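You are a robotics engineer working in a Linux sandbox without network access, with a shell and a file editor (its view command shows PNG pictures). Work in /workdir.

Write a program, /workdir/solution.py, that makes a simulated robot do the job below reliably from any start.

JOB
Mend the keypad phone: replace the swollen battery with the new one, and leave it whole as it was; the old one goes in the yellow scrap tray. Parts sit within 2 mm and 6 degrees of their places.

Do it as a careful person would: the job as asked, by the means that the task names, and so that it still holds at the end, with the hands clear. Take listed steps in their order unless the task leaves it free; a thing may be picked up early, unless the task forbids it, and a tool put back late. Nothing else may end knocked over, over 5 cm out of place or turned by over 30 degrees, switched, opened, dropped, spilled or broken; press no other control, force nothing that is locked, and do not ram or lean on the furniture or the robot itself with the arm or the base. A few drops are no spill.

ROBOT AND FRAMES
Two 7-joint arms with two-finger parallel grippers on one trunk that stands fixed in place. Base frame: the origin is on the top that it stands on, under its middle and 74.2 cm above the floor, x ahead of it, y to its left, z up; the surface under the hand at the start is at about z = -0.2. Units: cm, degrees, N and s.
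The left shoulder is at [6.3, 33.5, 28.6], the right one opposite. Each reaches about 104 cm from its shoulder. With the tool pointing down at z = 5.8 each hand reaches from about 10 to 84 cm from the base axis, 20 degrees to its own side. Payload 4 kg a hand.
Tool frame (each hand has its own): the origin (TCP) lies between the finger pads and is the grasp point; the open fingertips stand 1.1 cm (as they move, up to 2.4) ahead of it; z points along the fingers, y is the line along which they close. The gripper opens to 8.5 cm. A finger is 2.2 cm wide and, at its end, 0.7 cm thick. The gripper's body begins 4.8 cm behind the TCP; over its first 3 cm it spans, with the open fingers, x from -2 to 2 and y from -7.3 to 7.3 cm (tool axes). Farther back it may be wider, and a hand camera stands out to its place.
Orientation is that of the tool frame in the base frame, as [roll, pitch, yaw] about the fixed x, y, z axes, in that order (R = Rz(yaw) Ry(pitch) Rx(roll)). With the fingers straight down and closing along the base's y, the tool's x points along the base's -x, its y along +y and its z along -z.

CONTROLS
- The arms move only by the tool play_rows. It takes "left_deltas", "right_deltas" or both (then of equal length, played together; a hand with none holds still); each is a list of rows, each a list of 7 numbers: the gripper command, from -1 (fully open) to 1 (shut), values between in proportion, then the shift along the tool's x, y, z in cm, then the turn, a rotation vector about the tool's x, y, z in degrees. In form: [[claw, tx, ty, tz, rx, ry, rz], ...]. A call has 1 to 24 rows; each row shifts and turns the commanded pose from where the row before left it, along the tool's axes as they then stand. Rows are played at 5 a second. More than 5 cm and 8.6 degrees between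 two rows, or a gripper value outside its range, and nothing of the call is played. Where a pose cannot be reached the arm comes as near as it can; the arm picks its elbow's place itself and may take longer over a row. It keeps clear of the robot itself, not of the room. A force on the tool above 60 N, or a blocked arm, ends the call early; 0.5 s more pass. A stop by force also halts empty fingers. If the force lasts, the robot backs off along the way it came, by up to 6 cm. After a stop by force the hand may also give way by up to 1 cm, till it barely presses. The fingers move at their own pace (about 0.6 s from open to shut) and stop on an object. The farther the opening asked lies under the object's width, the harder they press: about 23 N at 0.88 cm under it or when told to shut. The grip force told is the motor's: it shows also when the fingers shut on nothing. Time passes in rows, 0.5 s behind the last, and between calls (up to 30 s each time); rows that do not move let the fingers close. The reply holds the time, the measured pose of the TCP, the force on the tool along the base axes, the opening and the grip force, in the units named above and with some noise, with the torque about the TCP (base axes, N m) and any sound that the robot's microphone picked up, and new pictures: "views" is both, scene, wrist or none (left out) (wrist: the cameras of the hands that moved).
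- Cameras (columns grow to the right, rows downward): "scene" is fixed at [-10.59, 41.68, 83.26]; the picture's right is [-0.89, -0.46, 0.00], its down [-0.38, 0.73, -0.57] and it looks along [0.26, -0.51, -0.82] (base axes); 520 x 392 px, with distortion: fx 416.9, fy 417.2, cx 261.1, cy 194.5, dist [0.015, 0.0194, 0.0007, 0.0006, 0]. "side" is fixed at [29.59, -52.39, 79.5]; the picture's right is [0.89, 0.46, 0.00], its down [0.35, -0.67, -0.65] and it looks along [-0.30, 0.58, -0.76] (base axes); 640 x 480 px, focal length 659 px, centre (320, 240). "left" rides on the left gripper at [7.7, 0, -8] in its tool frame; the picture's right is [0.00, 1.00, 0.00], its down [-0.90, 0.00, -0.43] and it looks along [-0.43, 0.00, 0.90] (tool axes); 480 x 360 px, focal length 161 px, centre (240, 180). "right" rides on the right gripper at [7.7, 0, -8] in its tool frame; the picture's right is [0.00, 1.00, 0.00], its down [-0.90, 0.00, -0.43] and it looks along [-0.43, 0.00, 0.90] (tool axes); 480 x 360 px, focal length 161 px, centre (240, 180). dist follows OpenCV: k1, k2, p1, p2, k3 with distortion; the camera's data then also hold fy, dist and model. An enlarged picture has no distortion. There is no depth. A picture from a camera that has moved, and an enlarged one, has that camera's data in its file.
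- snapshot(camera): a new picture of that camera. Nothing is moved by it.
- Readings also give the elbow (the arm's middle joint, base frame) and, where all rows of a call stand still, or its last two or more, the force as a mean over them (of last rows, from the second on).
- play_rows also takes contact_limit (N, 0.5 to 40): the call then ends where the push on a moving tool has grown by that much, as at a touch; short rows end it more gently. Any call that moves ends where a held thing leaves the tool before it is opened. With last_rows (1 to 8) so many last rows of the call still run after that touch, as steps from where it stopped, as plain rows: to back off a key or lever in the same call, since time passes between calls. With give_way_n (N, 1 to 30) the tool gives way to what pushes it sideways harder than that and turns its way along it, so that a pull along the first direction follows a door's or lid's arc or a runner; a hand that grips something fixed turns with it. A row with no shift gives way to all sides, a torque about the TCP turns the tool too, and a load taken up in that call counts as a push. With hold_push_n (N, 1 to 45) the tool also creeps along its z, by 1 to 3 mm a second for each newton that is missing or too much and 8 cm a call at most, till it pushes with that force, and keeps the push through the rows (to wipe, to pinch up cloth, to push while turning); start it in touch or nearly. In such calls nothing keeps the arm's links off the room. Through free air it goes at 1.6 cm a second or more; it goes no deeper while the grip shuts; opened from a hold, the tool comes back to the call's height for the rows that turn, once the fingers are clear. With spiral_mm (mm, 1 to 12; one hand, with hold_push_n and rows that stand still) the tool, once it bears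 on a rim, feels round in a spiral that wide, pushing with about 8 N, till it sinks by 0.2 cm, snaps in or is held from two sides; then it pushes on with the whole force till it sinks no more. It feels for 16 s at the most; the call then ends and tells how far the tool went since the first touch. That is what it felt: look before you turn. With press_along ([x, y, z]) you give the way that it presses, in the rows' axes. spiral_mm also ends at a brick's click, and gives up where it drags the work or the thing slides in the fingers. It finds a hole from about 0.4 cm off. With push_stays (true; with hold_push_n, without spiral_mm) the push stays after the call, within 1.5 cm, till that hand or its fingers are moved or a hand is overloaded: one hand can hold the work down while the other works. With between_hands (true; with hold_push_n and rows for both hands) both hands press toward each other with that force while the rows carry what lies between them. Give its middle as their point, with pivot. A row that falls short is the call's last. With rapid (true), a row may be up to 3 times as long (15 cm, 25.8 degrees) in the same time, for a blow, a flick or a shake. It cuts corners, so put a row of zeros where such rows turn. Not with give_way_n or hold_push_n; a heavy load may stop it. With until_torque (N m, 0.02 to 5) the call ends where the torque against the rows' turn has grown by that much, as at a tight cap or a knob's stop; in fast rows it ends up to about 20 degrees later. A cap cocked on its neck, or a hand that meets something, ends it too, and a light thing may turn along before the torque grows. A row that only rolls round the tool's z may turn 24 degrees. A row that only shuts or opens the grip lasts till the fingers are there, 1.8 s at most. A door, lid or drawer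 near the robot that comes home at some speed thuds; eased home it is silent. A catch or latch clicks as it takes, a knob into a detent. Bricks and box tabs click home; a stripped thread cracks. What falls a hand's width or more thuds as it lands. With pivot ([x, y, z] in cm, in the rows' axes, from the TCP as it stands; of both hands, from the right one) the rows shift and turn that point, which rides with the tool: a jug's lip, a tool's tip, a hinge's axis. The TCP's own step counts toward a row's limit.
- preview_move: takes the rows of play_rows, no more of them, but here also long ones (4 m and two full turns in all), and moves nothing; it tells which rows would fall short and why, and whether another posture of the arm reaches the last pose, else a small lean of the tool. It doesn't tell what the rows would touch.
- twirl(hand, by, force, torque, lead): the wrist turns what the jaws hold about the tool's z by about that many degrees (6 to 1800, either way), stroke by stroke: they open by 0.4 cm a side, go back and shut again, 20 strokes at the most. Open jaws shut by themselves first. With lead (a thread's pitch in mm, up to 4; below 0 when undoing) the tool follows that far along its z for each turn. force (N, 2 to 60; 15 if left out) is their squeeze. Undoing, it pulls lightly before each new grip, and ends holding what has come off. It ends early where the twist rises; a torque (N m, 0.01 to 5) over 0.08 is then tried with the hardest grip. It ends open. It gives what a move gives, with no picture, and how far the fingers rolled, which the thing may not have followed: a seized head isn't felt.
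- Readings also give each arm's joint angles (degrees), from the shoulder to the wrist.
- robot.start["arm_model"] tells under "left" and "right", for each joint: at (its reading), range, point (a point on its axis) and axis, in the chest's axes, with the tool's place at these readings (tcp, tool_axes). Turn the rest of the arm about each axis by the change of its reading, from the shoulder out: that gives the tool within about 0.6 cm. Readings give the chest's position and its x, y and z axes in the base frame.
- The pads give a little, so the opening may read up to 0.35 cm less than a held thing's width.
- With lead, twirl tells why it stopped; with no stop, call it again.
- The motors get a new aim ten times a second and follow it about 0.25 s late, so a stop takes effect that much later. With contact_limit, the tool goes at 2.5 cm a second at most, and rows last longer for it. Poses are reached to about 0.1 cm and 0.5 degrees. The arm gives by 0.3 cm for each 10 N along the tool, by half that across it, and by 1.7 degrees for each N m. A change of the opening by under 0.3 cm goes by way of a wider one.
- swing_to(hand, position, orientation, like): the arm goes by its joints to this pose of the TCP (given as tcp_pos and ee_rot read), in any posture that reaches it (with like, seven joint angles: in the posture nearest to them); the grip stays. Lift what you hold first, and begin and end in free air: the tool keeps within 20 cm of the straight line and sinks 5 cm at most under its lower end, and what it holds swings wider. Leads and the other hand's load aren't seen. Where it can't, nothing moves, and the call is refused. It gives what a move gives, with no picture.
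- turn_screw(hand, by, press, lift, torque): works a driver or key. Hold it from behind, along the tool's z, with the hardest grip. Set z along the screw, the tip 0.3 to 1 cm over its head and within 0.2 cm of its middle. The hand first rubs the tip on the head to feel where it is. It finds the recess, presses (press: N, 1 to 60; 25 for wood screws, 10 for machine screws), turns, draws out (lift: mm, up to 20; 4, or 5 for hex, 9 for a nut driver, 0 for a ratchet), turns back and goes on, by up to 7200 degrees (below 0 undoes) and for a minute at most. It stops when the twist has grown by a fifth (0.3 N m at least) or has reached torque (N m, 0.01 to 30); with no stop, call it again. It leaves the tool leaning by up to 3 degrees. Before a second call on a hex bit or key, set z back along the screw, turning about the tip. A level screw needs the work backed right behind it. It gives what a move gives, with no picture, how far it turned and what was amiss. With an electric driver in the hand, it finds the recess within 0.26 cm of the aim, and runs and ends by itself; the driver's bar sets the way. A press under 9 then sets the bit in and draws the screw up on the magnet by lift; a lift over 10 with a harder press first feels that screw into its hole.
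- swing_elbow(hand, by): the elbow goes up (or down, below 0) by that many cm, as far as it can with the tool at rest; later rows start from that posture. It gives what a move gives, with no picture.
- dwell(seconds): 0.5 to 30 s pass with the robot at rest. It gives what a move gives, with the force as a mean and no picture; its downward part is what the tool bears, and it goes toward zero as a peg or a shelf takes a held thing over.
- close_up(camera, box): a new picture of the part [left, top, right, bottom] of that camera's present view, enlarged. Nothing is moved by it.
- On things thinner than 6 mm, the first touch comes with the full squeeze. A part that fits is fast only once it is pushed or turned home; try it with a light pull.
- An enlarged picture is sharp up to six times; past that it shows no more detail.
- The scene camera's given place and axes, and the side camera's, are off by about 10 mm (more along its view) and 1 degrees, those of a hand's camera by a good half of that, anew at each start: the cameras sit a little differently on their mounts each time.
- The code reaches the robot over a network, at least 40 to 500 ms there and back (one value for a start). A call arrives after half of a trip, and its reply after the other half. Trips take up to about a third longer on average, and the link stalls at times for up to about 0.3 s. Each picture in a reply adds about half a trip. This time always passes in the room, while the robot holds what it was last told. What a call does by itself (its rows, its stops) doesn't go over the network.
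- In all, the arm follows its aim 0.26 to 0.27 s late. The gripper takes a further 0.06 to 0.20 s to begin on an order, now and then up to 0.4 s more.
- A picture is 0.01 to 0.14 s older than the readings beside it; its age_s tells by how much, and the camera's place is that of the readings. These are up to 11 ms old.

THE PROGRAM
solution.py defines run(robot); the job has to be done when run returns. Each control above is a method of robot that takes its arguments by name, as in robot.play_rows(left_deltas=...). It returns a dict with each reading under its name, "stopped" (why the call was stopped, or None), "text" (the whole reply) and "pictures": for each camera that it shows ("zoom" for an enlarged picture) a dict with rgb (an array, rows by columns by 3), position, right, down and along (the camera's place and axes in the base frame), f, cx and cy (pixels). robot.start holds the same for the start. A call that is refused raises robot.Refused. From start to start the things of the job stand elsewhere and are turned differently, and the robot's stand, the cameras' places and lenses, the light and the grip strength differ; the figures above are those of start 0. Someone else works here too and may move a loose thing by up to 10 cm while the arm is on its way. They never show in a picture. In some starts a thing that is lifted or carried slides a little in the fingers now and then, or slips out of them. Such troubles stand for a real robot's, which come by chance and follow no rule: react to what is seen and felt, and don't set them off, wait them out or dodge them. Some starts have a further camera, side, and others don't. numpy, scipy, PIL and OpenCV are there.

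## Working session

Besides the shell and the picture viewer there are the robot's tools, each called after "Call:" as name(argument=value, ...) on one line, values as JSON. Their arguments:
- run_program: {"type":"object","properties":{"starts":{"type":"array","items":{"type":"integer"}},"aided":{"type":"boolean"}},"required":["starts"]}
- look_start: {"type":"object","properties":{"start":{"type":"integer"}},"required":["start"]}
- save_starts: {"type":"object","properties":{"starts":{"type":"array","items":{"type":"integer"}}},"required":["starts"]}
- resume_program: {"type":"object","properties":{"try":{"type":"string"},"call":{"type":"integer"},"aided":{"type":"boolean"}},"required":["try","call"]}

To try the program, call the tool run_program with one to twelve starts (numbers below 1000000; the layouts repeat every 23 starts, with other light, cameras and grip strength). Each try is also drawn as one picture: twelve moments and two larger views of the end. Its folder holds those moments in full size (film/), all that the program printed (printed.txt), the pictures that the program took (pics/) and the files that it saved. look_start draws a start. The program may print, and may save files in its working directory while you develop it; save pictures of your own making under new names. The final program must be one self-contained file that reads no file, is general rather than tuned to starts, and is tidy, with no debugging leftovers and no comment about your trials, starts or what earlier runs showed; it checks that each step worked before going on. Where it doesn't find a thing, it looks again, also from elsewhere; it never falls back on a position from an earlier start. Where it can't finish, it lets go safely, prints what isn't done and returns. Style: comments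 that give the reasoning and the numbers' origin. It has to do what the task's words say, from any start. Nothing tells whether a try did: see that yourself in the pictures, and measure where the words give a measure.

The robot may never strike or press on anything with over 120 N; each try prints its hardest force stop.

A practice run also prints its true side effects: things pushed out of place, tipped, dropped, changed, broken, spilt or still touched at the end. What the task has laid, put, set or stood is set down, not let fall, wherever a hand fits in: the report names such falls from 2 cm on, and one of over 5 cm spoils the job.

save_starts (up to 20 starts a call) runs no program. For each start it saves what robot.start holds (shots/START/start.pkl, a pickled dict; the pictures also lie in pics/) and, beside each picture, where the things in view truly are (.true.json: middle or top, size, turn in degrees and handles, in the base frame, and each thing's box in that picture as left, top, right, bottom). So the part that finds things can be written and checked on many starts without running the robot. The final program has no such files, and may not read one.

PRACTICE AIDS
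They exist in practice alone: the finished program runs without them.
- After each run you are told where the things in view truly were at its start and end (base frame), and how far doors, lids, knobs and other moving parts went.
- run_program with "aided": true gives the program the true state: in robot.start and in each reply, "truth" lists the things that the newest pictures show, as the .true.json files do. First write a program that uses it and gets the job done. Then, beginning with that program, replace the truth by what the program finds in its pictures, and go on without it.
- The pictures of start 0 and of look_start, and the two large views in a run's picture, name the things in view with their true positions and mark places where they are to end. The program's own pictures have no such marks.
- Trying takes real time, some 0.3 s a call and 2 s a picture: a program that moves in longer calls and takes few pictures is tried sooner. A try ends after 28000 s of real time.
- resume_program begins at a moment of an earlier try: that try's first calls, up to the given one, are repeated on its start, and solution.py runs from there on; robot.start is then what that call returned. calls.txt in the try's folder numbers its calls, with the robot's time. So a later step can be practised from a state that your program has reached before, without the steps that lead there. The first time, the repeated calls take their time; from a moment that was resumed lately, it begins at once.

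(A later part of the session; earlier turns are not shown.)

```bash
cd /workdir; cat src/c_arm.py src/d_plan.py
```

```text
# ---------------------------------------------------------------- moving
# A stance is a tool pose as [x, y, z, roll, pitch, yaw] with the yaw not wrapped, so that
# blending two stances turns the wrist the way that stays within its range.

UPPER_ARM, FOREARM, WRIST_TO_TCP = 42.1, 31.4, 31.0
APPROACH = 6.0    # from this far back the camera sees a thing whole between the open fingers


def stance_axes(stances):
    return Rotation.from_euler('xyz', np.asarray(stances)[..., 3:], degrees=True).as_matrix()


def backed(stance, distance=APPROACH):
    """The stance drawn back along the fingers."""
    return stance - np.r_[distance * stance_axes(stance)[:, 2], 0, 0, 0]


def raised(stance, height):
    return stance + np.r_[height * UP, 0, 0, 0]


def blend(stances, step=1.5, turn=8.0):
    """The way through the stances, in steps of at most so many cm and degrees."""
    way = [stances[0]]
    for a, b in zip(stances, stances[1:]):
        count = np.ceil(max(np.linalg.norm(b[:3] - a[:3]) / step, abs(b[3:] - a[3:]).sum() / turn))
        way.extend(np.linspace(a, b, int(count) + 1)[1:])
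    return np.array(way)


class Link:
    """The robot with its newest readings."""

    def __init__(self, robot):
        self.robot, self.readings = robot, robot.start
        self.catch = None    # the cover's catch as last heard: it pops as it gives and snaps as it takes

    def call(self, control, **arguments):
        try:
            reply = getattr(self.robot, control)(**arguments)
        except self.robot.Refused as refusal:
            raise Setback(f'{control} was refused: {refusal}') from refusal
        if 'left_tcp_pos' in reply:
            self.readings = reply
        for sounds in re.findall(r'heard(.*)', reply['text']):
            self.catch = [self.catch, *re.findall(r'pop|snap', sounds)][-1]
        return reply


class Arm:
    def __init__(self, link, name):
        self.link, self.name = link, name
        self.side = 1 if name == 'left' else -1
        self.shoulder = np.array([6.0, 33.0 * self.side, 28.6])
        self.opening = 8.5
        self.held = None      # the kind between the fingers
        self.grip = None      # the tool's pose in that thing's frame
        self.lens = link.readings['pictures'][name]
        self.camera_in_tool = np.linalg.inv(self.tool) @ camera_pose(self.lens)
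        self.mount, self.calibrated = np.eye(4), False

    def reading(self, name):
        return np.array(self.link.readings[f'{self.name}_{name}'], float)

    @property
    def tool(self):
        return pose_of(*self.reading('tcp_pos'), *self.reading('ee_rot'))

    @property
    def held_pose(self):
        return self.tool @ np.linalg.inv(self.grip)

    @property
    def stance(self):
        return self.stance_for(self.tool, self.reading('joint angles')[6])

    def azimuth(self, wrist):
        return np.degrees(np.arctan2(wrist[..., 1] - self.shoulder[1], wrist[..., 0] - self.shoulder[0]))

    def stance_for(self, tool, last_joint=15.0):
        """The stance of a tool pose, with the last joint within half a turn of last_joint. With the
        elbow up, that joint stands at the angle between azimuth and yaw."""
        roll, pitch, yaw = Rotation.from_matrix(tool[:3, :3]).as_euler('xyz', degrees=True)
        middle = self.azimuth(apply(tool, -WRIST_TO_TCP * UP)) - self.side * last_joint
        return np.r_[tool[:3, 3], roll % 360, pitch, middle + wrap(yaw - middle)]

    def postures(self, stances):
        """Joint angles with the elbow straight up."""
        axes = stance_axes(stances)
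        wrist = stances[:, :3] - WRIST_TO_TCP * axes[:, :, 2]
        span = np.linalg.norm(wrist - self.shoulder, axis=1)
        inner = np.arccos(np.clip((UPPER_ARM ** 2 + span ** 2 - FOREARM ** 2) / (2 * UPPER_ARM * span), -1, 1))
        bend = np.arccos(np.clip((span ** 2 - UPPER_ARM ** 2 - FOREARM ** 2) / (2 * UPPER_ARM * FOREARM), -1, 1))
        slope = np.arccos((wrist[:, 2] - self.shoulder[2]) / span) - inner
        azimuth = np.radians(self.azimuth(wrist))
        # The forearm's axes: its z runs along it, its y along the elbow's hinge.
        forearm = Rotation.from_euler('ZY', np.column_stack([azimuth, slope + bend])).as_matrix()
        roll, pitch, spin = Rotation.from_matrix(forearm.transpose(0, 2, 1) @ axes).as_euler('ZYZ', degrees=True).T
        twist = stances[:, 5] - np.degrees(azimuth)
        twist += wrap(180 - spin - twist)
        return np.column_stack([-self.side * np.degrees(azimuth), np.degrees(slope), 0 * span, np.degrees(bend),
                                self.side * roll, pitch, -self.side * twist])

    def joint_room(self, stances):
        """Degrees left to the nearest limit. The elbow bends to 145, and the wrist should not go
        straight. Past 150 on the last joint the arm swings its elbow out instead, which clears
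        the wall behind the bench for some 30 degrees more."""
        angles = self.postures(stances)[:, [3, 5, 6]]
        return min((angles - [20, 7, -150]).min(), ([144.5, 110, 183] - angles).min())

    def swing(self, stance):
        """By the joints to a stance in free air; this also brings the arm into its elbow-up posture."""
        posture = self.postures(stance[None])[0]
        self.link.call('swing_to', hand=self.name, position=stance[:3].tolist(),
                       orientation=wrap(stance[3:]).tolist(), like=posture.tolist())
        if abs(self.reading('joint angles') - posture).max() > 15:
            raise Setback(f'the {self.name} arm did not come into its posture')

    def play(self, steps, **options):
        """Plays the steps; True if they ended at a touch."""
        rows = [[1 - self.opening / 4.25, *map(float, step)] for step in steps]
        for first in range(0, len(rows), 24):
            stopped = self.link.call('play_rows', **{f'{self.name}_deltas': rows[first:first + 24]}, **options)['stopped']
            if self.held and not self.grips(self.held, self.grip):
                kind, self.held = self.held, None
                raise Dropped(kind, self.held_pose)
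            if stopped and not options:
                raise Setback(f'the {self.name} arm was stopped: {stopped}')
            if stopped:
                return True
        return False

    def follow(self, stances, step=3.0, **options):
        """Goes through the stances by step cm a row; True if that ended at a touch."""
        poses = [pose_of(*stance) for stance in blend([self.stance, *stances], step)]
        changes = [np.linalg.inv(a) @ b for a, b in zip(poses, poses[1:])]
        steps = [[*change[:3, 3], *Rotation.from_matrix(change[:3, :3]).as_rotvec(degrees=True)] for change in changes]
        touched = self.play(steps, **options)
        axes = slice(2 if 'hold_push_n' in options else 3)    # a held push finds its own height
        if not touched and np.linalg.norm((self.stance - stances[-1])[axes]) > 1.5:
            raise Setback(f'the {self.name} arm fell short of its aim')
        return touched

    def settle(self, stance, tolerance=0.07):
        """The joints stick by about 0.1 cm; damped corrections work that off."""
        for _ in range(6):
            error = stance - self.stance
            if abs(error[:3]).max() < tolerance and abs(error[3:]).max() < 0.6:
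                return
            self.follow([self.stance + error * (1 if abs(error[:3]).max() > 0.3 else 0.7)], step=0.5)

    def lower(self, stance, force=4.0):
        """Feels straight down to the stance and up to 0.4 cm past it, steering out sideways drift
        as it goes. Returns how far over the stance it touched; -inf if it touched nothing."""
        unloaded = self.reading('force')[2]
        for _ in range(25):
            height = self.stance[2] - stance[2]
            if height < -0.4:
                break
            aim = self.stance + 0.7 * (stance - self.stance)
            aim[2] = self.stance[2] - max(0.3, height - 0.9)
            if self.follow([aim], step=0.12, contact_limit=force) or self.reading('force')[2] - unloaded > force:
                return self.stance[2] - stance[2]
        return -np.inf

    def nudge(self, shift):
        """A small slow shift along the base axes. Against something firm, 0.1 cm makes about 3 N."""
        count = int(np.ceil(np.linalg.norm(shift) / 0.1))
        self.play([[*np.array(shift) @ self.tool[:3, :3] / count, 0, 0, 0]] * count)

    def hold_down(self, force):
        """From a touch, bears straight down with about that force. Returns how far it aims below."""
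        depth = 0.0
        while depth < 1.5 and (missing := force - self.reading('force')[2]) > 3:
            self.nudge(-missing / 40 * UP)
            depth += missing / 40
        return depth

    def open(self, gap):
        self.held = None
        if abs(gap - self.opening) > 0.05:
            self.opening = gap
            self.play([[0] * 6])

    def close_on(self, kind, grip):
        """Asking for 1 cm under the width gives the full squeeze."""
        self.opening = kind.width_in(grip) - 1.0
        self.play([[0] * 6] * 2)
        if not self.grips(kind, grip):
            raise Setback(f"the fingers closed to {self.reading('finger_gap')} cm, not on the {kind.name}")
        self.held, self.grip = kind, grip

    def grips(self, kind, grip):
        return abs(self.reading('finger_gap') - kind.width_in(grip)) < 0.45 and self.reading('finger_force') > 5

    def look(self, kind=None, pose=None, margin=2.5):
        """The whole view, or a close-up of a thing at that pose; None if that is out of the view."""
        height, width = self.lens['rgb'].shape[:2]
        middle, half = np.array([width, height]) / 2, width / 2
        if kind is not None:
            corners = apply(pose, box_corners(kind.box[0] - [margin, margin, 0], kind.box[1] + [margin, margin, 0]))
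            local = apply(np.linalg.inv(self.tool @ self.camera_in_tool @ self.mount), corners)
            pixels = self.lens['f'] * local[:, :2] / np.maximum(local[:, 2:], 1) + [self.lens['cx'], self.lens['cy']]
            middle = (pixels.min(axis=0) + pixels.max(axis=0)) / 2
            half = np.clip((np.ptp(pixels, axis=0) * [1, width / height]).max() / 2, width / 12, width / 2)
        halves = np.array([half, half * height / width])
        middle = np.clip(middle, halves, [width, height] - halves)
        box = [int(round(edge)) for edge in (*(middle - halves), *(middle + halves))]
        picture = self.link.call('close_up', camera=self.name, box=box)['pictures']['zoom']
        return View(picture, self.tool, self.reading('finger_gap'), self.mount)


# ---------------------------------------------------------------- planning

# The robot's own trunk: the plate that juts out over the mat and the mast on it, then the
# pedestal and the arms' feet as (x, y, radius, top).
TRUNK_BOXES = [((-11, -2.8, 6.8), (8.3, 2.8, 9.8)), ((-11, -2.2, 9), (2.2, 2.2, 70))]
TRUNK_COLUMNS = [(0, 0, 5.4, 8), (6, 33, 4.8, 36), (6, -33, 4.8, 36)]
ROOMY, TIGHT = 0.7, 0.15    # clearances that a plan should have, and must have


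@functools.cache
def hand_points(gap):
    """Points on the hand's surface, closer together on its small parts."""
    points = []
    for low, high in sum(hand_boxes(gap), []):
        spacing = 0.8 if np.subtract(high, low).max() < 4 else 1.8
        grid = np.array(list(itertools.product(*[np.linspace(a, b, int((b - a) / spacing) + 2) for a, b in zip(low, high)])))
        points.append(grid[box_distance(grid, low, high) > -1e-6])
    return np.vstack(points)


def carried(stances, points):
    """Points of the tool frame at each of the stances."""
    return np.einsum('nij,mj->nmi', stance_axes(stances), points) + stances[:, None, :3]


def grip_pose(kind, turn=0, grip=None):
    """The tool in the thing's frame for one of its grips, by default the best. The height given
    for the 2.2 cm wide fingertips is that of their lower corner."""
    shift, tips, lean, by_ends = grip or kind.grips[0]
    tips = pose_of(yaw=90 * by_ends) @ pose_of(shift, 0, tips + 1.1 * abs(np.sin(np.radians(lean))), pitch=lean)
    return tips @ pose_of(z=finger_reach(kind.width_in(tips)), roll=180, yaw=turn)


def gripping_tool(kind, pose, grip):
    """The tool's pose for that grip. Where the thing leans, the hand stays upright and goes as
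    far down as the lower finger needs."""
    fingers = grip[:3, 3] * [1, 1, 0] + np.outer([-0.5, 0.5], grip[:3, 1]) * kind.width_in(grip)
    height = max(apply(pose, fingers)[:, 2].min(), 0)
    return pose_of(*apply(pose, kind.size[2] / 2 * UP)[:2], height, yaw=heading(pose)) @ grip


def touch_pose(shift, height, lean, turn):
    """The tool in a thing's frame when the lower edge of its nearly closed fingertips rests on the thing."""
    return pose_of(shift, 0, height, 180, lean, turn) @ pose_of(-1.1 * np.sign(lean), 0, -finger_reach(0))


def open_gap(kind, grip):
    return min(kind.width_in(grip) + 1.1, 8.5)


# Taking the cover off. The right hand grips its far half with the tips just over the seam, which
# is 0.9 cm up. The left leans in from beyond the lens and sets its tips on the phone's top between
# lens and seam; that leaves over 1 cm between the hands.
PULL_GRIP = grip_pose(PHONE, grip=Grip(3.0, 1.1))
HOLDER = touch_pose(-3.3, PHONE.size[2], 33, 180)
HOLDER_GAP, DRAG_GAP = 2.6, 1.0
# Where the phone suits both hands: the right wrist's range, the left elbow's, the trunk's plate
# and the leaflet hem it in from four sides. The others are for when something lies in the way.
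WORK_PLACES = [pose_of(16.6 + x, -4.8 + y, yaw=-115 + turn)
               for turn in (0, -4) for y in (0, -1, 1, 2) for x in (0, 0.6, -0.6)]


def level_gap(kind, pose, other, there):
    """How far apart two things lie, seen from above; below 0 where they overlap."""
    spots = apply(np.linalg.inv(levelled(there)) @ pose, kind.footprint())[:, :2]
    return box_distance(spots, other.box[0][:2], other.box[1][:2]).min()


def roomiest(ways, wanted, room):
    """The first of the ways with the room() wanted, or as much as at its ends, else the one with
    most. Returns it and its room."""
    rooms = []
    for way in ways:
        rooms.append(room(way))
        if rooms[-1] > min(wanted, room(way[:1]), room(way[-1:])) - 0.05:
            return way, rooms[-1]
    return ways[np.argmax(rooms)], max(rooms)


@dataclass
class Move:
    kind: Kind
    arm: Arm
    grip: np.ndarray
    goal: np.ndarray = None


class Bench:
    """What lies where, and which moves have room."""

    def __init__(self, mat):
        self.mat = mat
        self.lies = {}
        self.bay_filled = True    # with a battery that has no entry of its own in lies
        self.tried = []           # the tool's poses for the grips tried since one last held

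    def beneath(self, pose):
        """The things that a part at this pose lies in or on."""
        return [kind for kind, there in self.lies.items()
                if box_distance(apply(np.linalg.inv(there), pose[:3, 3])[:2], kind.box[0][:2], kind.box[1][:2]) < 0]

    def floor(self, kind, pose):
        """The height at which the thing would rest flat there. Phone and tray always lie on the mat."""
        return max([other.floor for other in self.beneath(pose) if other is not kind and kind.is_part], default=0)

    def rests_flat(self, kind):
        pose = self.lies[kind]
        return tilt(pose) < 1 and abs(pose[2, 3] - self.floor(kind, pose)) < 0.05

    def lies_on(self, part, kind):
        return part.is_part and kind in self.lies and level_gap(part, self.lies[part], kind, self.lies[kind]) < 0

    def distance(self, kind, points, level=False):
        local = apply(np.linalg.inv(self.lies[kind]), points)
        if level:
            return box_distance(local[..., :2], kind.box[0][:2], kind.box[1][:2])
        solids = [*(kind.solids or [kind.box]), *[BATTERY_IN_BAY] * (kind is OPEN_PHONE and self.bay_filled)]
        # Fingers come from above, so each solid counts as reaching far down.
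        return np.min([box_distance(local, np.subtract(low, 5 * UP), high) for low, high in solids], axis=0)

    def fixed_distance(self, points):
        """Distance from the trunk and from the leaflet, which leans back by 35 degrees from behind
        the mat. Both are known to about 0.4 cm."""
        x, y, z = np.moveaxis(points, -1, 0)
        distances = [box_distance(points, *box).min() for box in TRUNK_BOXES]
        distances += [np.maximum(np.hypot(x - a, y - b) - radius, z - top).min() for a, b, radius, top in TRUNK_COLUMNS]
        return min(*distances, (0.82 * (self.mat[2] + 0.8 - x) + 0.57 * z).min()) - 0.4

    def room(self, arm, stances, gap, but=()):
        """The hand's least clearance on the way through the stances; 4 degrees left in a joint
        count as 1 cm."""
        way = blend(stances, 2.0, 15.0)
        joints = arm.joint_room(way) / 4
        if joints < -1:
            return joints
        points = carried(way, hand_points(round(float(gap), 1))).reshape(-1, 3)
        low = points[points[:, 2] < points[:, 2].min() + 5]
        other_hand = box_distance(points * [1, -arm.side, 1], PARK[:3] - [7, 8, 2], PARK[:3] + [11, 8, 40]).min()
        # The parked arm's upper arm stands upright; it and this wrist are each about 12 cm thick.
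        wrist = carried(way, [-WRIST_TO_TCP * UP])[:, 0, :2]
        other_arm = np.linalg.norm(wrist - arm.shoulder[:2] * [1, -1], axis=1).min() - 12
        return min(joints, self.fixed_distance(points), other_hand, other_arm,
                   *[self.distance(kind, low).min() for kind in self.lies if kind not in but])

    def room_to_grip(self, arm, kind, pose, grip):
        """The hand's room on its way down to that grip. It may just touch what the thing rests on."""
        stance, gap = arm.stance_for(gripping_tool(kind, pose, grip)), open_gap(kind, grip)
        supports = [other for other in self.beneath(pose) if other is not TRAY]
        room = self.room(arm, [backed(stance), stance], gap, [kind, *supports])
        if room < -0.2:
            return room
        closing = carried(stance[None], np.vstack([hand_points(gap), hand_points(kind.width_in(grip))]))
        return -1.0 if any(self.distance(other, closing).min() < -0.15 for other in self.lies if other is not kind) else room

    def room_to_carry(self, arm, kind, grip, way):
        """The room of the hand and of what it holds on a way that passes over the other things.
        The load's room at the way's ends has to do."""
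        load = carried(way, apply(np.linalg.inv(grip), kind.footprint()))
        allowance = max(ROOMY - self.fixed_distance(load[[0, -1]]), 0)
        return min(self.room(arm, way, kind.width_in(grip), self.lies), self.fixed_distance(load) + allowance)

    def gaps(self, kind, pose):
        """How far the thing would lie from trunk and leaflet, and from each of the other things."""
        return np.array([self.fixed_distance(apply(pose, kind.footprint())),
                         *[level_gap(kind, pose, other, there) for other, there in self.lies.items() if other is not kind]])

    def is_free(self, kind, pose, margin):
        """Whether the thing could lie flat on the mat there with that margin to the other things."""
        if box_distance(apply(pose, kind.footprint())[:, :2], self.mat[:2], self.mat[2:]).max() > 0:
            return False
        fixed, *loose = self.gaps(kind, pose)
        return fixed > -0.4 and min(loose, default=np.inf) > margin

    def free_places(self, kind, near, margin, turns):
        """Free places on the mat, nearest first; 20 degrees of turn count as 1 cm. Parts are kept
        out in the open, since within 16 cm of the trunk the hands and cameras are hemmed in."""
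        x0, y0, x1, y1 = self.mat
        places = np.array(list(itertools.product(np.arange(x0, x1, 0.5), np.arange(y0, y1, 1.0), turns)))
        for other in self.lies:
            if other is not kind:
                places = places[self.distance(other, places * [1, 1, 0], level=True) > margin + kind.size[1] / 2]
        x, y, turn = places.T
        cost = np.hypot(x - near[0, 3], y - near[1, 3]) + abs(turn) / 20 + 3 * kind.is_part * np.maximum(16 - np.hypot(x, y), 0)
        for x, y, turn in places[np.argsort(cost)]:
            pose = pose_of(x, y, yaw=heading(near) + turn)
            if self.is_free(kind, pose, margin):
                yield pose

    def route(self, arm, kind, grip, start, end):
        """A carry from one stance to above another, and the room on it. It stays just 0.6 cm
        over whatever is below, so that a part would not fall far."""
        underside = apply(np.linalg.inv(grip), kind.footprint(margin=1.5))
        bends = [np.r_[x, y, (start + end)[2:] / 2] for x in (17, 19.5, 14) for y in np.linspace(start[1], end[1], 3)]
        routes = []
        for stances in [[start, end]] + [[start, bend, end] for bend in bends]:
            way = blend(stances, 1.0)
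            points = carried(way, underside)
            below = np.zeros(len(way))
            for other, there in self.lies.items():
                if other is not kind:
                    over = self.distance(other, points, level=True).min(axis=1) < 0.3
                    below = np.maximum(below, over * (there[2, 3] + other.size[2]))
            lowest = carried(way, apply(np.linalg.inv(grip), kind.footprint()))[..., 2].min(axis=1)
            below[0] = max(below[0], lowest[0])
            along = np.r_[0, np.cumsum(np.linalg.norm(np.diff(way[:, :2], axis=0), axis=1))]
            height = (below - abs(along - along[:, None])).max(axis=1) + 0.6
            way[:, 2] += height - lowest
            routes.append((along[-1] + 3 * height.max(), way))
        ways = [way for _, way in sorted(routes, key=lambda route: route[0])]
        return roomiest(ways, ROOMY, lambda way: self.room_to_carry(arm, kind, grip, way))

    def can_carry(self, arm, kind, grip, start, goal, wanted):
        """Whether the hand has that room at the goal, and on the way as much as it must have or has now."""
        if self.room_to_grip(arm, kind, goal, grip) < wanted:
            return False
        way, room = self.route(arm, kind, grip, start, arm.stance_for(goal @ grip))
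        return room > min(TIGHT, self.room_to_carry(arm, kind, grip, way[:1]) - 0.1)

    def plan(self, kind, goals, arms, grips):
        """The first grip and goal for which a hand has room at both ends and between, or None.
        A grip that has failed twice is passed over."""
        pose = self.lies[kind]

        def drawbacks(grip):
            """Leaning pads touch a thin part only with their corners, and pads that close along a
            slope of over 7 degrees tend to squeeze it out."""
            return kind.is_part and grip.lean != 0, abs(pose[2, 0 if grip.by_ends else 1]) > np.sin(np.radians(7))
        options = itertools.product((ROOMY, TIGHT), grips, arms, (0, 180))
        for wanted, choice, arm, turn in sorted(options, key=lambda option: drawbacks(option[1])):
            grip = grip_pose(kind, turn, choice)
            tool = gripping_tool(kind, pose, grip)
            failures = sum(apart(tool, tried)[0] < 0.7 and abs(tool[:3, 1] @ tried[:3, 1]) > 0.9
                           for tried in self.tried)
            if failures < 2 and self.room_to_grip(arm, kind, pose, grip) > wanted:
                for goal in goals:
                    if self.can_carry(arm, kind, grip, arm.stance_for(tool), goal, wanted):
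                        return Move(kind, arm, grip, goal)
        return None

    def spare_place(self, arm):
        """The nearest free place for what the arm holds where it can also take it up again, or None.
        Parts leave a finger's room round the phone, and round the work place too if they can."""
        kind = arm.held
        phone = [pose for other, pose in self.lies.items() if other in (PHONE, OPEN_PHONE) and kind.is_part]
        both = phone + WORK_PLACES[:len(phone)]
        for wanted, shunned in ((ROOMY, both), (TIGHT, both), (TIGHT, phone)):
            for place in self.free_places(kind, arm.held_pose, 0.5, range(-180, 180, 30)):
                if (all(level_gap(kind, place, PHONE, pose) > 1.5 for pose in shunned)
                        and any(self.room_to_grip(arm, kind, place, grip_pose(kind, turn)) > wanted for turn in (0, 180))
                        and self.can_carry(arm, kind, arm.grip, arm.stance, place, wanted)):
                    return place
        return None

    def plan_drag(self, kind, arms):
        """How fingertips set on top of a thing can draw it to a place where the fingers fit round
        it, without bringing it up against anything on the way; or None."""
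        pose = levelled(self.lies[kind])
        least = np.minimum(self.gaps(kind, pose), 0.5) - 0.3

        def helps(goal):
            return (2.5 < apart(goal, pose)[0] < 12
                    and all((self.gaps(kind, between) > least).all() for between in np.linspace(pose, goal, 12))
                    and any(self.room_to_grip(arm, kind, goal, grip_pose(kind, turn)) > 2 * ROOMY
                            for arm in arms for turn in (0, 180)))
        quarter = kind.size[0] / 4
        for goal in itertools.islice(filter(helps, self.free_places(kind, pose, 2.0, [0])), 0, 12, 3):
            for shift, lean, arm, turn in itertools.product((0, quarter, -quarter), (0, 20, -20, 35, -35), arms,
                                                            range(0, 360, 30)):
                touch = touch_pose(shift, kind.size[2], lean, turn)
                start, end = arm.stance_for(pose @ touch), arm.stance_for(goal @ touch)
                if self.room(arm, [backed(start), start, end, backed(end)], DRAG_GAP, self.beneath(pose)) > 2 * TIGHT:
                    return Move(kind, arm, touch, goal)
        return None

    def plan_clearing(self, kind, arms):
        """How to take away the nearest neighbour that leaves no room for a finger beside a thing, or None."""
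        pose, room = self.lies[kind], 3.0
        gaps = {other: level_gap(kind, pose, other, there) for other, there in self.lies.items()
                if other.grips and other is not kind}
        for other in sorted((other for other in gaps if gaps[other] < room - 0.5), key=gaps.get):
            places = (place for place in self.free_places(other, self.lies[other], 1.2, range(-60, 61, 30))
                      if level_gap(kind, pose, other, place) > room)
            if move := self.plan(other, list(itertools.islice(places, 0, 100, 5)), arms, other.grips):
                return move
        return None

    def free_way(self, arm, goal):
        """A way for the empty hand: straight if that is clear, else higher and by the mat's middle."""
        start = arm.stance
        ways = [[start, goal]]
        for rise, ahead in itertools.product((0, 5, 10), (False, True)):
            vias = [raised(end, max(start[2], goal[2]) + rise - end[2]) for end in (start, goal)]
            if ahead:
                vias = [np.r_[max(via[0], 17), via[1:]] for via in vias]
            ways += [[start, *vias, goal], [start, vias[0], np.r_[18, sum(vias)[1:] / 2], vias[1], goal]]
        way, room = roomiest(ways, 1.5, lambda way: self.room(arm, way, arm.opening))
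        if room < min(0, self.room(arm, [start], arm.opening)) - 0.1:
            raise Setback(f'there is no free way for the {arm.name} hand')
        return way[1:]
```

```bash
cd /workdir; sed -n 1,300p src/e_job.py
```

```text
# ---------------------------------------------------------------- the job

# Stances of the left hand; those of the right are their mirror images.
PARK = np.array([28, 35, 27, 180, 0, 0.0])    # beside the mat, its camera turned away
LOOKOUTS = np.array([[17, 2, 26, 180, 0, -180], [19, -12, 20, 180, 0, -180],
                     [19, 13, 20, 180, 0, -180], [20, 6, 20, 180, 0, -100.0]])
TRIES = 10


def mirrored(stance, arm):
    return stance * [1, arm.side, 1, 1, 1, arm.side]


class Job:
    def __init__(self, robot):
        self.link = Link(robot)
        self.left, self.right = Arm(self.link, 'left'), Arm(self.link, 'right')
        self.arm = None       # the arm over the mat; the other one is parked
        self.bench = None
        self.phone = PHONE    # or OPEN_PHONE
        self.home = None      # where the phone was picked up from
        self.mended = False

    # ------------------------------------------------------------ looking

    def travel(self, stance):
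        """Moves the empty hand. If it gets stuck well above the things, it swings free by its joints."""
        try:
            self.arm.follow(self.bench.free_way(self.arm, stance))
        except Setback:
            if self.arm.stance[2] > 12:
                self.arm.swing(mirrored(LOOKOUTS[0], self.arm))
            raise

    def call_in(self, arm):
        """Makes this the working arm."""
        if self.arm is not arm:
            self.park()
            arm.open(8.5)
            arm.swing(mirrored(LOOKOUTS[0], arm))
            self.arm = arm
        if self.bench is None:
            self.bench = Bench(find_mat(arm.look()))
        if not arm.calibrated:
            self.calibrate()

    def park(self):
        if self.arm is not None:
            self.travel(np.r_[20, self.arm.side * 2, 22, 180, 0, np.clip(self.arm.stance[5], -180, 180)])
            self.arm.swing(mirrored(PARK, self.arm))
            self.arm = None

    def calibrate(self):
        """Five views of the phone, shifted and turned against each other, fix the camera's mounting
        to about 0.05 cm. They agree only if the phone lay still all along."""
        arm, kind = self.arm, self.phone
        for _ in range(4):
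            x, y = self.find(kind)[:2, 3]
            views, poses = [], []
            for stance in [LOOKOUTS[0]] + [np.r_[x_at, np.clip(arm.side * y + shift, -20, 14), 14, 180, 0, yaw]
                                           for x_at, shift, yaw in ((20, -9, -180), (20, 9, -180),
                                                                    (np.clip(x + 2, 16, 20), 10, -80),
                                                                    (np.clip(x + 2, 16, 20), 1, -60))]:
                self.travel(mirrored(stance, arm))
                views.append(arm.look(kind, self.bench.lies[kind], margin=3))
                poses.append(recognise(kind, self.bench.lies[kind], views[-1]))
                if poses[-1] is None:
                    break
            else:
                mount, pose, misfit = calibrate(kind, views, poses)
                if misfit < 0.1:
                    arm.mount, arm.calibrated, self.bench.lies[kind] = mount, True, pose
                    return
        raise Setback(f'the {arm.name} camera could not be calibrated')

    def see(self, kind, guess):
        """Looks for the thing near the guess without moving; notes and returns its pose, or None."""
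        view = self.arm.look(kind, guess)
        if self.arm.held:
            view.hide(self.arm.held, self.arm.held_pose)
        pose = recognise(kind, guess, view)
        if pose is None:
            return None
        # A view tells a distance to about 2 per cent; what the thing rests on tells it exactly.
        floor = self.bench.floor(kind, pose)
        doubt = 0.02 * np.linalg.norm(pose[:3, 3] - view.camera[:3, 3])
        rests = tilt(pose) < FLAT and -doubt < pose[2, 3] - floor < (doubt if tilt(pose) < 1 else 0.1)
        # The stand is inferred from the first sight of the battery, so that sight must count as it is.
        alone = kind in self.bench.lies and self.bench.gaps(kind, pose)[1:].min(initial=1) > 0.5
        if rests or self.arm.calibrated and (alone or not kind.is_part):
            pose = fit(kind, pose_of(*pose[:2, 3], floor, yaw=heading(pose)), [view], LYING)[0]
        self.bench.lies[kind] = pose
        return pose

    def search(self, kind):
        """Looks for the thing all over the mat and its border without moving."""
        last = self.bench.lies.get(kind, pose_of())
        area = np.add(self.bench.mat, (-3, -5, 2, 5))
        view = self.arm.look()
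        for guess in view.search(kind, np.clip(last[2, 3], 0, 1) + kind.size[2], area, count=4):
            if apart(guess, last)[1] > 90:
                guess = guess @ pose_of(yaw=180)
            # Half hidden by the fingers, one red thing could pass for another.
            if view.in_sight(kind, guess) > 0.75 and (pose := self.see(kind, guess)) is not None:
                return pose
        return None

    def find(self, kind):
        """Looks where the thing was last seen, then everywhere from one lookout after another."""
        if kind in self.bench.lies and (pose := self.see(kind, self.bench.lies[kind])) is not None:
            return pose
        for lookout in LOOKOUTS:
            self.travel(mirrored(lookout, self.arm))
            if (pose := self.search(kind)) is not None:
                return pose
        if kind is self.phone and kind in self.bench.lies:
            # It may be open after all, or the cover may have come to lie on it again.
            self.note_phone(OPEN_PHONE if kind is PHONE else PHONE)
        raise Setback(f'the {kind.name} is not to be seen')

    def inspect(self, kind):
        """Two views 16 cm apart tell how a thing leans, which one view from afar does not."""
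        pose, views = self.bench.lies[kind], []
        for shift in (-8, 8):
            y = np.clip(self.arm.side * pose[1, 3], -12, 8) + shift
            self.travel(mirrored(np.r_[20, y, 14, 180, 0, -180], self.arm))
            views.append(self.arm.look(kind, pose))
        pose, match = fit(kind, pose, views, LEANING)
        if match > 0.6:
            self.bench.lies[kind] = pose

    def look_again(self):
        """Brings up to date what can be seen from where the hand is, and returns those things."""
        return [kind for kind, pose in list(self.bench.lies.items()) if kind.colour and kind is not self.arm.held
                and (self.see(kind, pose) is not None or self.search(kind) is not None)]

    def survey(self, *needed):
        """Looks at everything from above. A needed thing that is not seen is searched for, unless
        a part has come to lie on it, which has to be taken off first anyway."""
        self.travel(mirrored(LOOKOUTS[0], self.arm))
        if abs(self.arm.reading('joint angles')[2]) > 20:    # over many moves the elbow drifts toward the wall
            self.arm.swing(mirrored(LOOKOUTS[0], self.arm))
        self.bench.lies.pop(OBSTACLE, None)
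        seen = self.look_again()
        for kind in needed:
            if kind not in seen and not any(self.bench.lies_on(part, kind) for part in seen):
                self.find(kind)

    def note_phone(self, kind):
        """The phone has come open, or closed. Fingers that are on the cover now hold the other thing."""
        self.phone, self.bench.lies[kind] = kind, self.bench.lies.pop(self.phone)
        self.bench.lies.pop(COVER, None)
        self.mended, self.link.catch = False, None
        if self.arm.held is PHONE:
            self.arm.held, self.arm.grip = COVER, np.linalg.inv(COVER_SEAT) @ self.arm.grip
        elif self.arm.held is COVER:
            self.arm.held, self.arm.grip = PHONE, COVER_SEAT @ self.arm.grip

    def heed_catch(self):
        """Takes account of a catch that has given or taken without being meant to."""
        if self.link.catch == 'snap' and self.phone is OPEN_PHONE:
            self.note_phone(PHONE)
        elif self.link.catch == 'pop' and self.phone is PHONE:
            self.mended = False
            if self.arm.held is PHONE and self.arm.grip[0, 3] > -2.2:
                self.note_phone(OPEN_PHONE)

    # ------------------------------------------------------------ handling

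    def grasp(self, move):
        """Looks at the thing from just above and grips it; False if it is not where it was seen before."""
        kind, arm, grip = move.kind, move.arm, move.grip
        expected = self.bench.lies[kind]
        stance = arm.stance_for(gripping_tool(kind, expected, grip))
        self.call_in(arm)
        arm.open(open_gap(kind, grip))
        self.travel(backed(stance))
        pose = self.find(kind)
        shift, turn = apart(pose, expected)
        if shift > 0.6 or turn > 4 or abs(arm.stance - backed(stance))[:3].max() > 1:
            return False
        stance = arm.stance_for(gripping_tool(kind, pose, grip), arm.reading('joint angles')[6])
        self.bench.tried.append(pose_of(*stance))
        if self.bench.room_to_grip(arm, kind, pose, grip) < -0.1:
            return False
        clear = backed(stance, kind.size[2] + 0.6)
        if arm.follow([backed(stance, APPROACH - 1), clear], step=0.5, contact_limit=6):
            raise Setback(f'the fingers met something over the {kind.name}')
        arm.settle(clear, 0.12)
        # Where the height is in doubt, too deep is the better error, since the fingers feel it.
        aim = stance if self.bench.rests_flat(kind) else raised(stance, -0.2)
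        if not arm.follow([aim], step=0.15, contact_limit=4):
            arm.settle(aim, 0.1)
        elif arm.stance[2] - stance[2] > 0.3:
            raise Setback(f'the fingers met something beside the {kind.name}')
        else:
            arm.nudge(0.15 * UP)
        # A part that leans is carried so; it counts as level at the height of its lowest corner.
        lowest = max(apply(pose, kind.footprint())[:, 2].min(), 0)
        arm.close_on(kind, np.linalg.inv(pose_of(*pose[:2, 3], lowest, yaw=heading(pose))) @ arm.tool)
        self.bench.tried.clear()
        return True

    def drag(self, move):
        """Draws a thing out of a tight spot; the pads hold on it better than the mat does."""
        arm, pose = move.arm, self.bench.lies[move.kind]
        start = arm.stance_for(levelled(pose) @ move.grip)
        self.call_in(arm)
        arm.open(DRAG_GAP)
        self.travel(backed(start))
        if arm.follow([raised(start, 1.2)], step=0.5, contact_limit=4) or arm.lower(start, force=3) > -np.inf:
            shift = np.r_[(move.goal - pose)[:2, 3], 0, 0, 0, 0]
            arm.follow([arm.stance + shift], step=0.3, hold_push_n=5, press_along=(-UP @ arm.tool[:3, :3]).tolist())
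            self.bench.lies[move.kind] = move.goal
        arm.follow([backed(arm.stance)], step=1.0)

    def shift_aside(self, kind):
        """Brings a thing that lies badly to a free place, by any grip that fits or else by dragging.
        Where it is too hemmed in for both, a neighbour has to go instead."""
        bench, arms = self.bench, sorted([self.left, self.right], key=lambda arm: arm is not self.arm)
        if kind.is_part:
            self.inspect(kind)
        if move := bench.plan(kind, [levelled(bench.lies[kind])], arms, kind.grips):
            if not self.grasp(move):
                return
            self.lay_aside()
        elif move := bench.plan_drag(kind, arms):
            self.drag(move)
        elif move := bench.plan_clearing(kind, arms):
            if move.kind is self.phone:
                self.note_home()
            if self.grasp(move):
                self.set_down(self.carry(move.goal))
        else:
            raise Setback(f'no hand has room to move the {kind.name}')
        self.survey(kind, self.phone)

    def take(self, kind, goals, arms, grips):
        """Grips the thing so that it can be brought to one of the goals(), and returns that one."""
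        for _ in range(6):
            move = self.bench.plan(kind, goals(), arms, grips)
            if move is None:
                self.shift_aside(kind)
            elif self.grasp(move):
                return move.goal
        raise Setback(f'the {kind.name} could not be taken up')

    def carry(self, goal):
        """Brings the held thing to just above the goal; returns the stance that sets it down."""
        arm = self.arm
        end = arm.stance_for(goal @ arm.grip)
        way, room = self.bench.route(arm, arm.held, arm.grip, arm.stance, end)
        if room < -0.2:
            raise Setback(f'there is no free way for the {arm.held.name}')
        arm.follow(way[:1], step=0.4)
        if arm.follow(way, step=1.5, contact_limit=8):
            self.run_into_something()
        return end

    def run_into_something(self):
        self.bench.lies[OBSTACLE] = pose_of(*self.arm.held_pose[:2, 3])
        raise Setback(f'the {self.arm.held.name} met something on its way')

    def release(self):
        arm, kind = self.arm, self.arm.held
        self.bench.lies[kind] = arm.held_pose
        arm.open(kind.width_in(arm.grip) + 0.9)
        arm.follow([backed(arm.stance, 1.5), backed(arm.stance)], step=1.0)

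    def set_down(self, stance):
        """The slack allows for a thing that has slid or tipped in the fingers."""
        height = self.arm.lower(stance)
        if height > 1.0:
            self.run_into_something()
        if height < -0.5:
            raise Setback(f'the {self.arm.held.name} found nothing to rest on')
        self.release()

    def lay_aside(self):
        place = self.bench.spare_place(self.arm)
        if place is None:
            raise Setback(f'there is no free place for the {self.arm.held.name}')
        self.set_down(self.carry(place))

    def let_go(self):
        """After a setback: lays down what is held, on a free place if it can, and lifts the hand clear."""
        arm = self.arm
        if arm.held:
            try:
                self.look_again()
                self.lay_aside()
            except Setback:
                if not arm.held:
                    raise
                arm.lower(raised(arm.stance, -arm.held_pose[2, 3]))
                self.release()
        elif arm.stance[2] < 8:
            arm.open(max(arm.opening, min(arm.reading('finger_gap') + 1.9, 8.5)))
            arm.follow([backed(arm.stance)], step=1.0)
```

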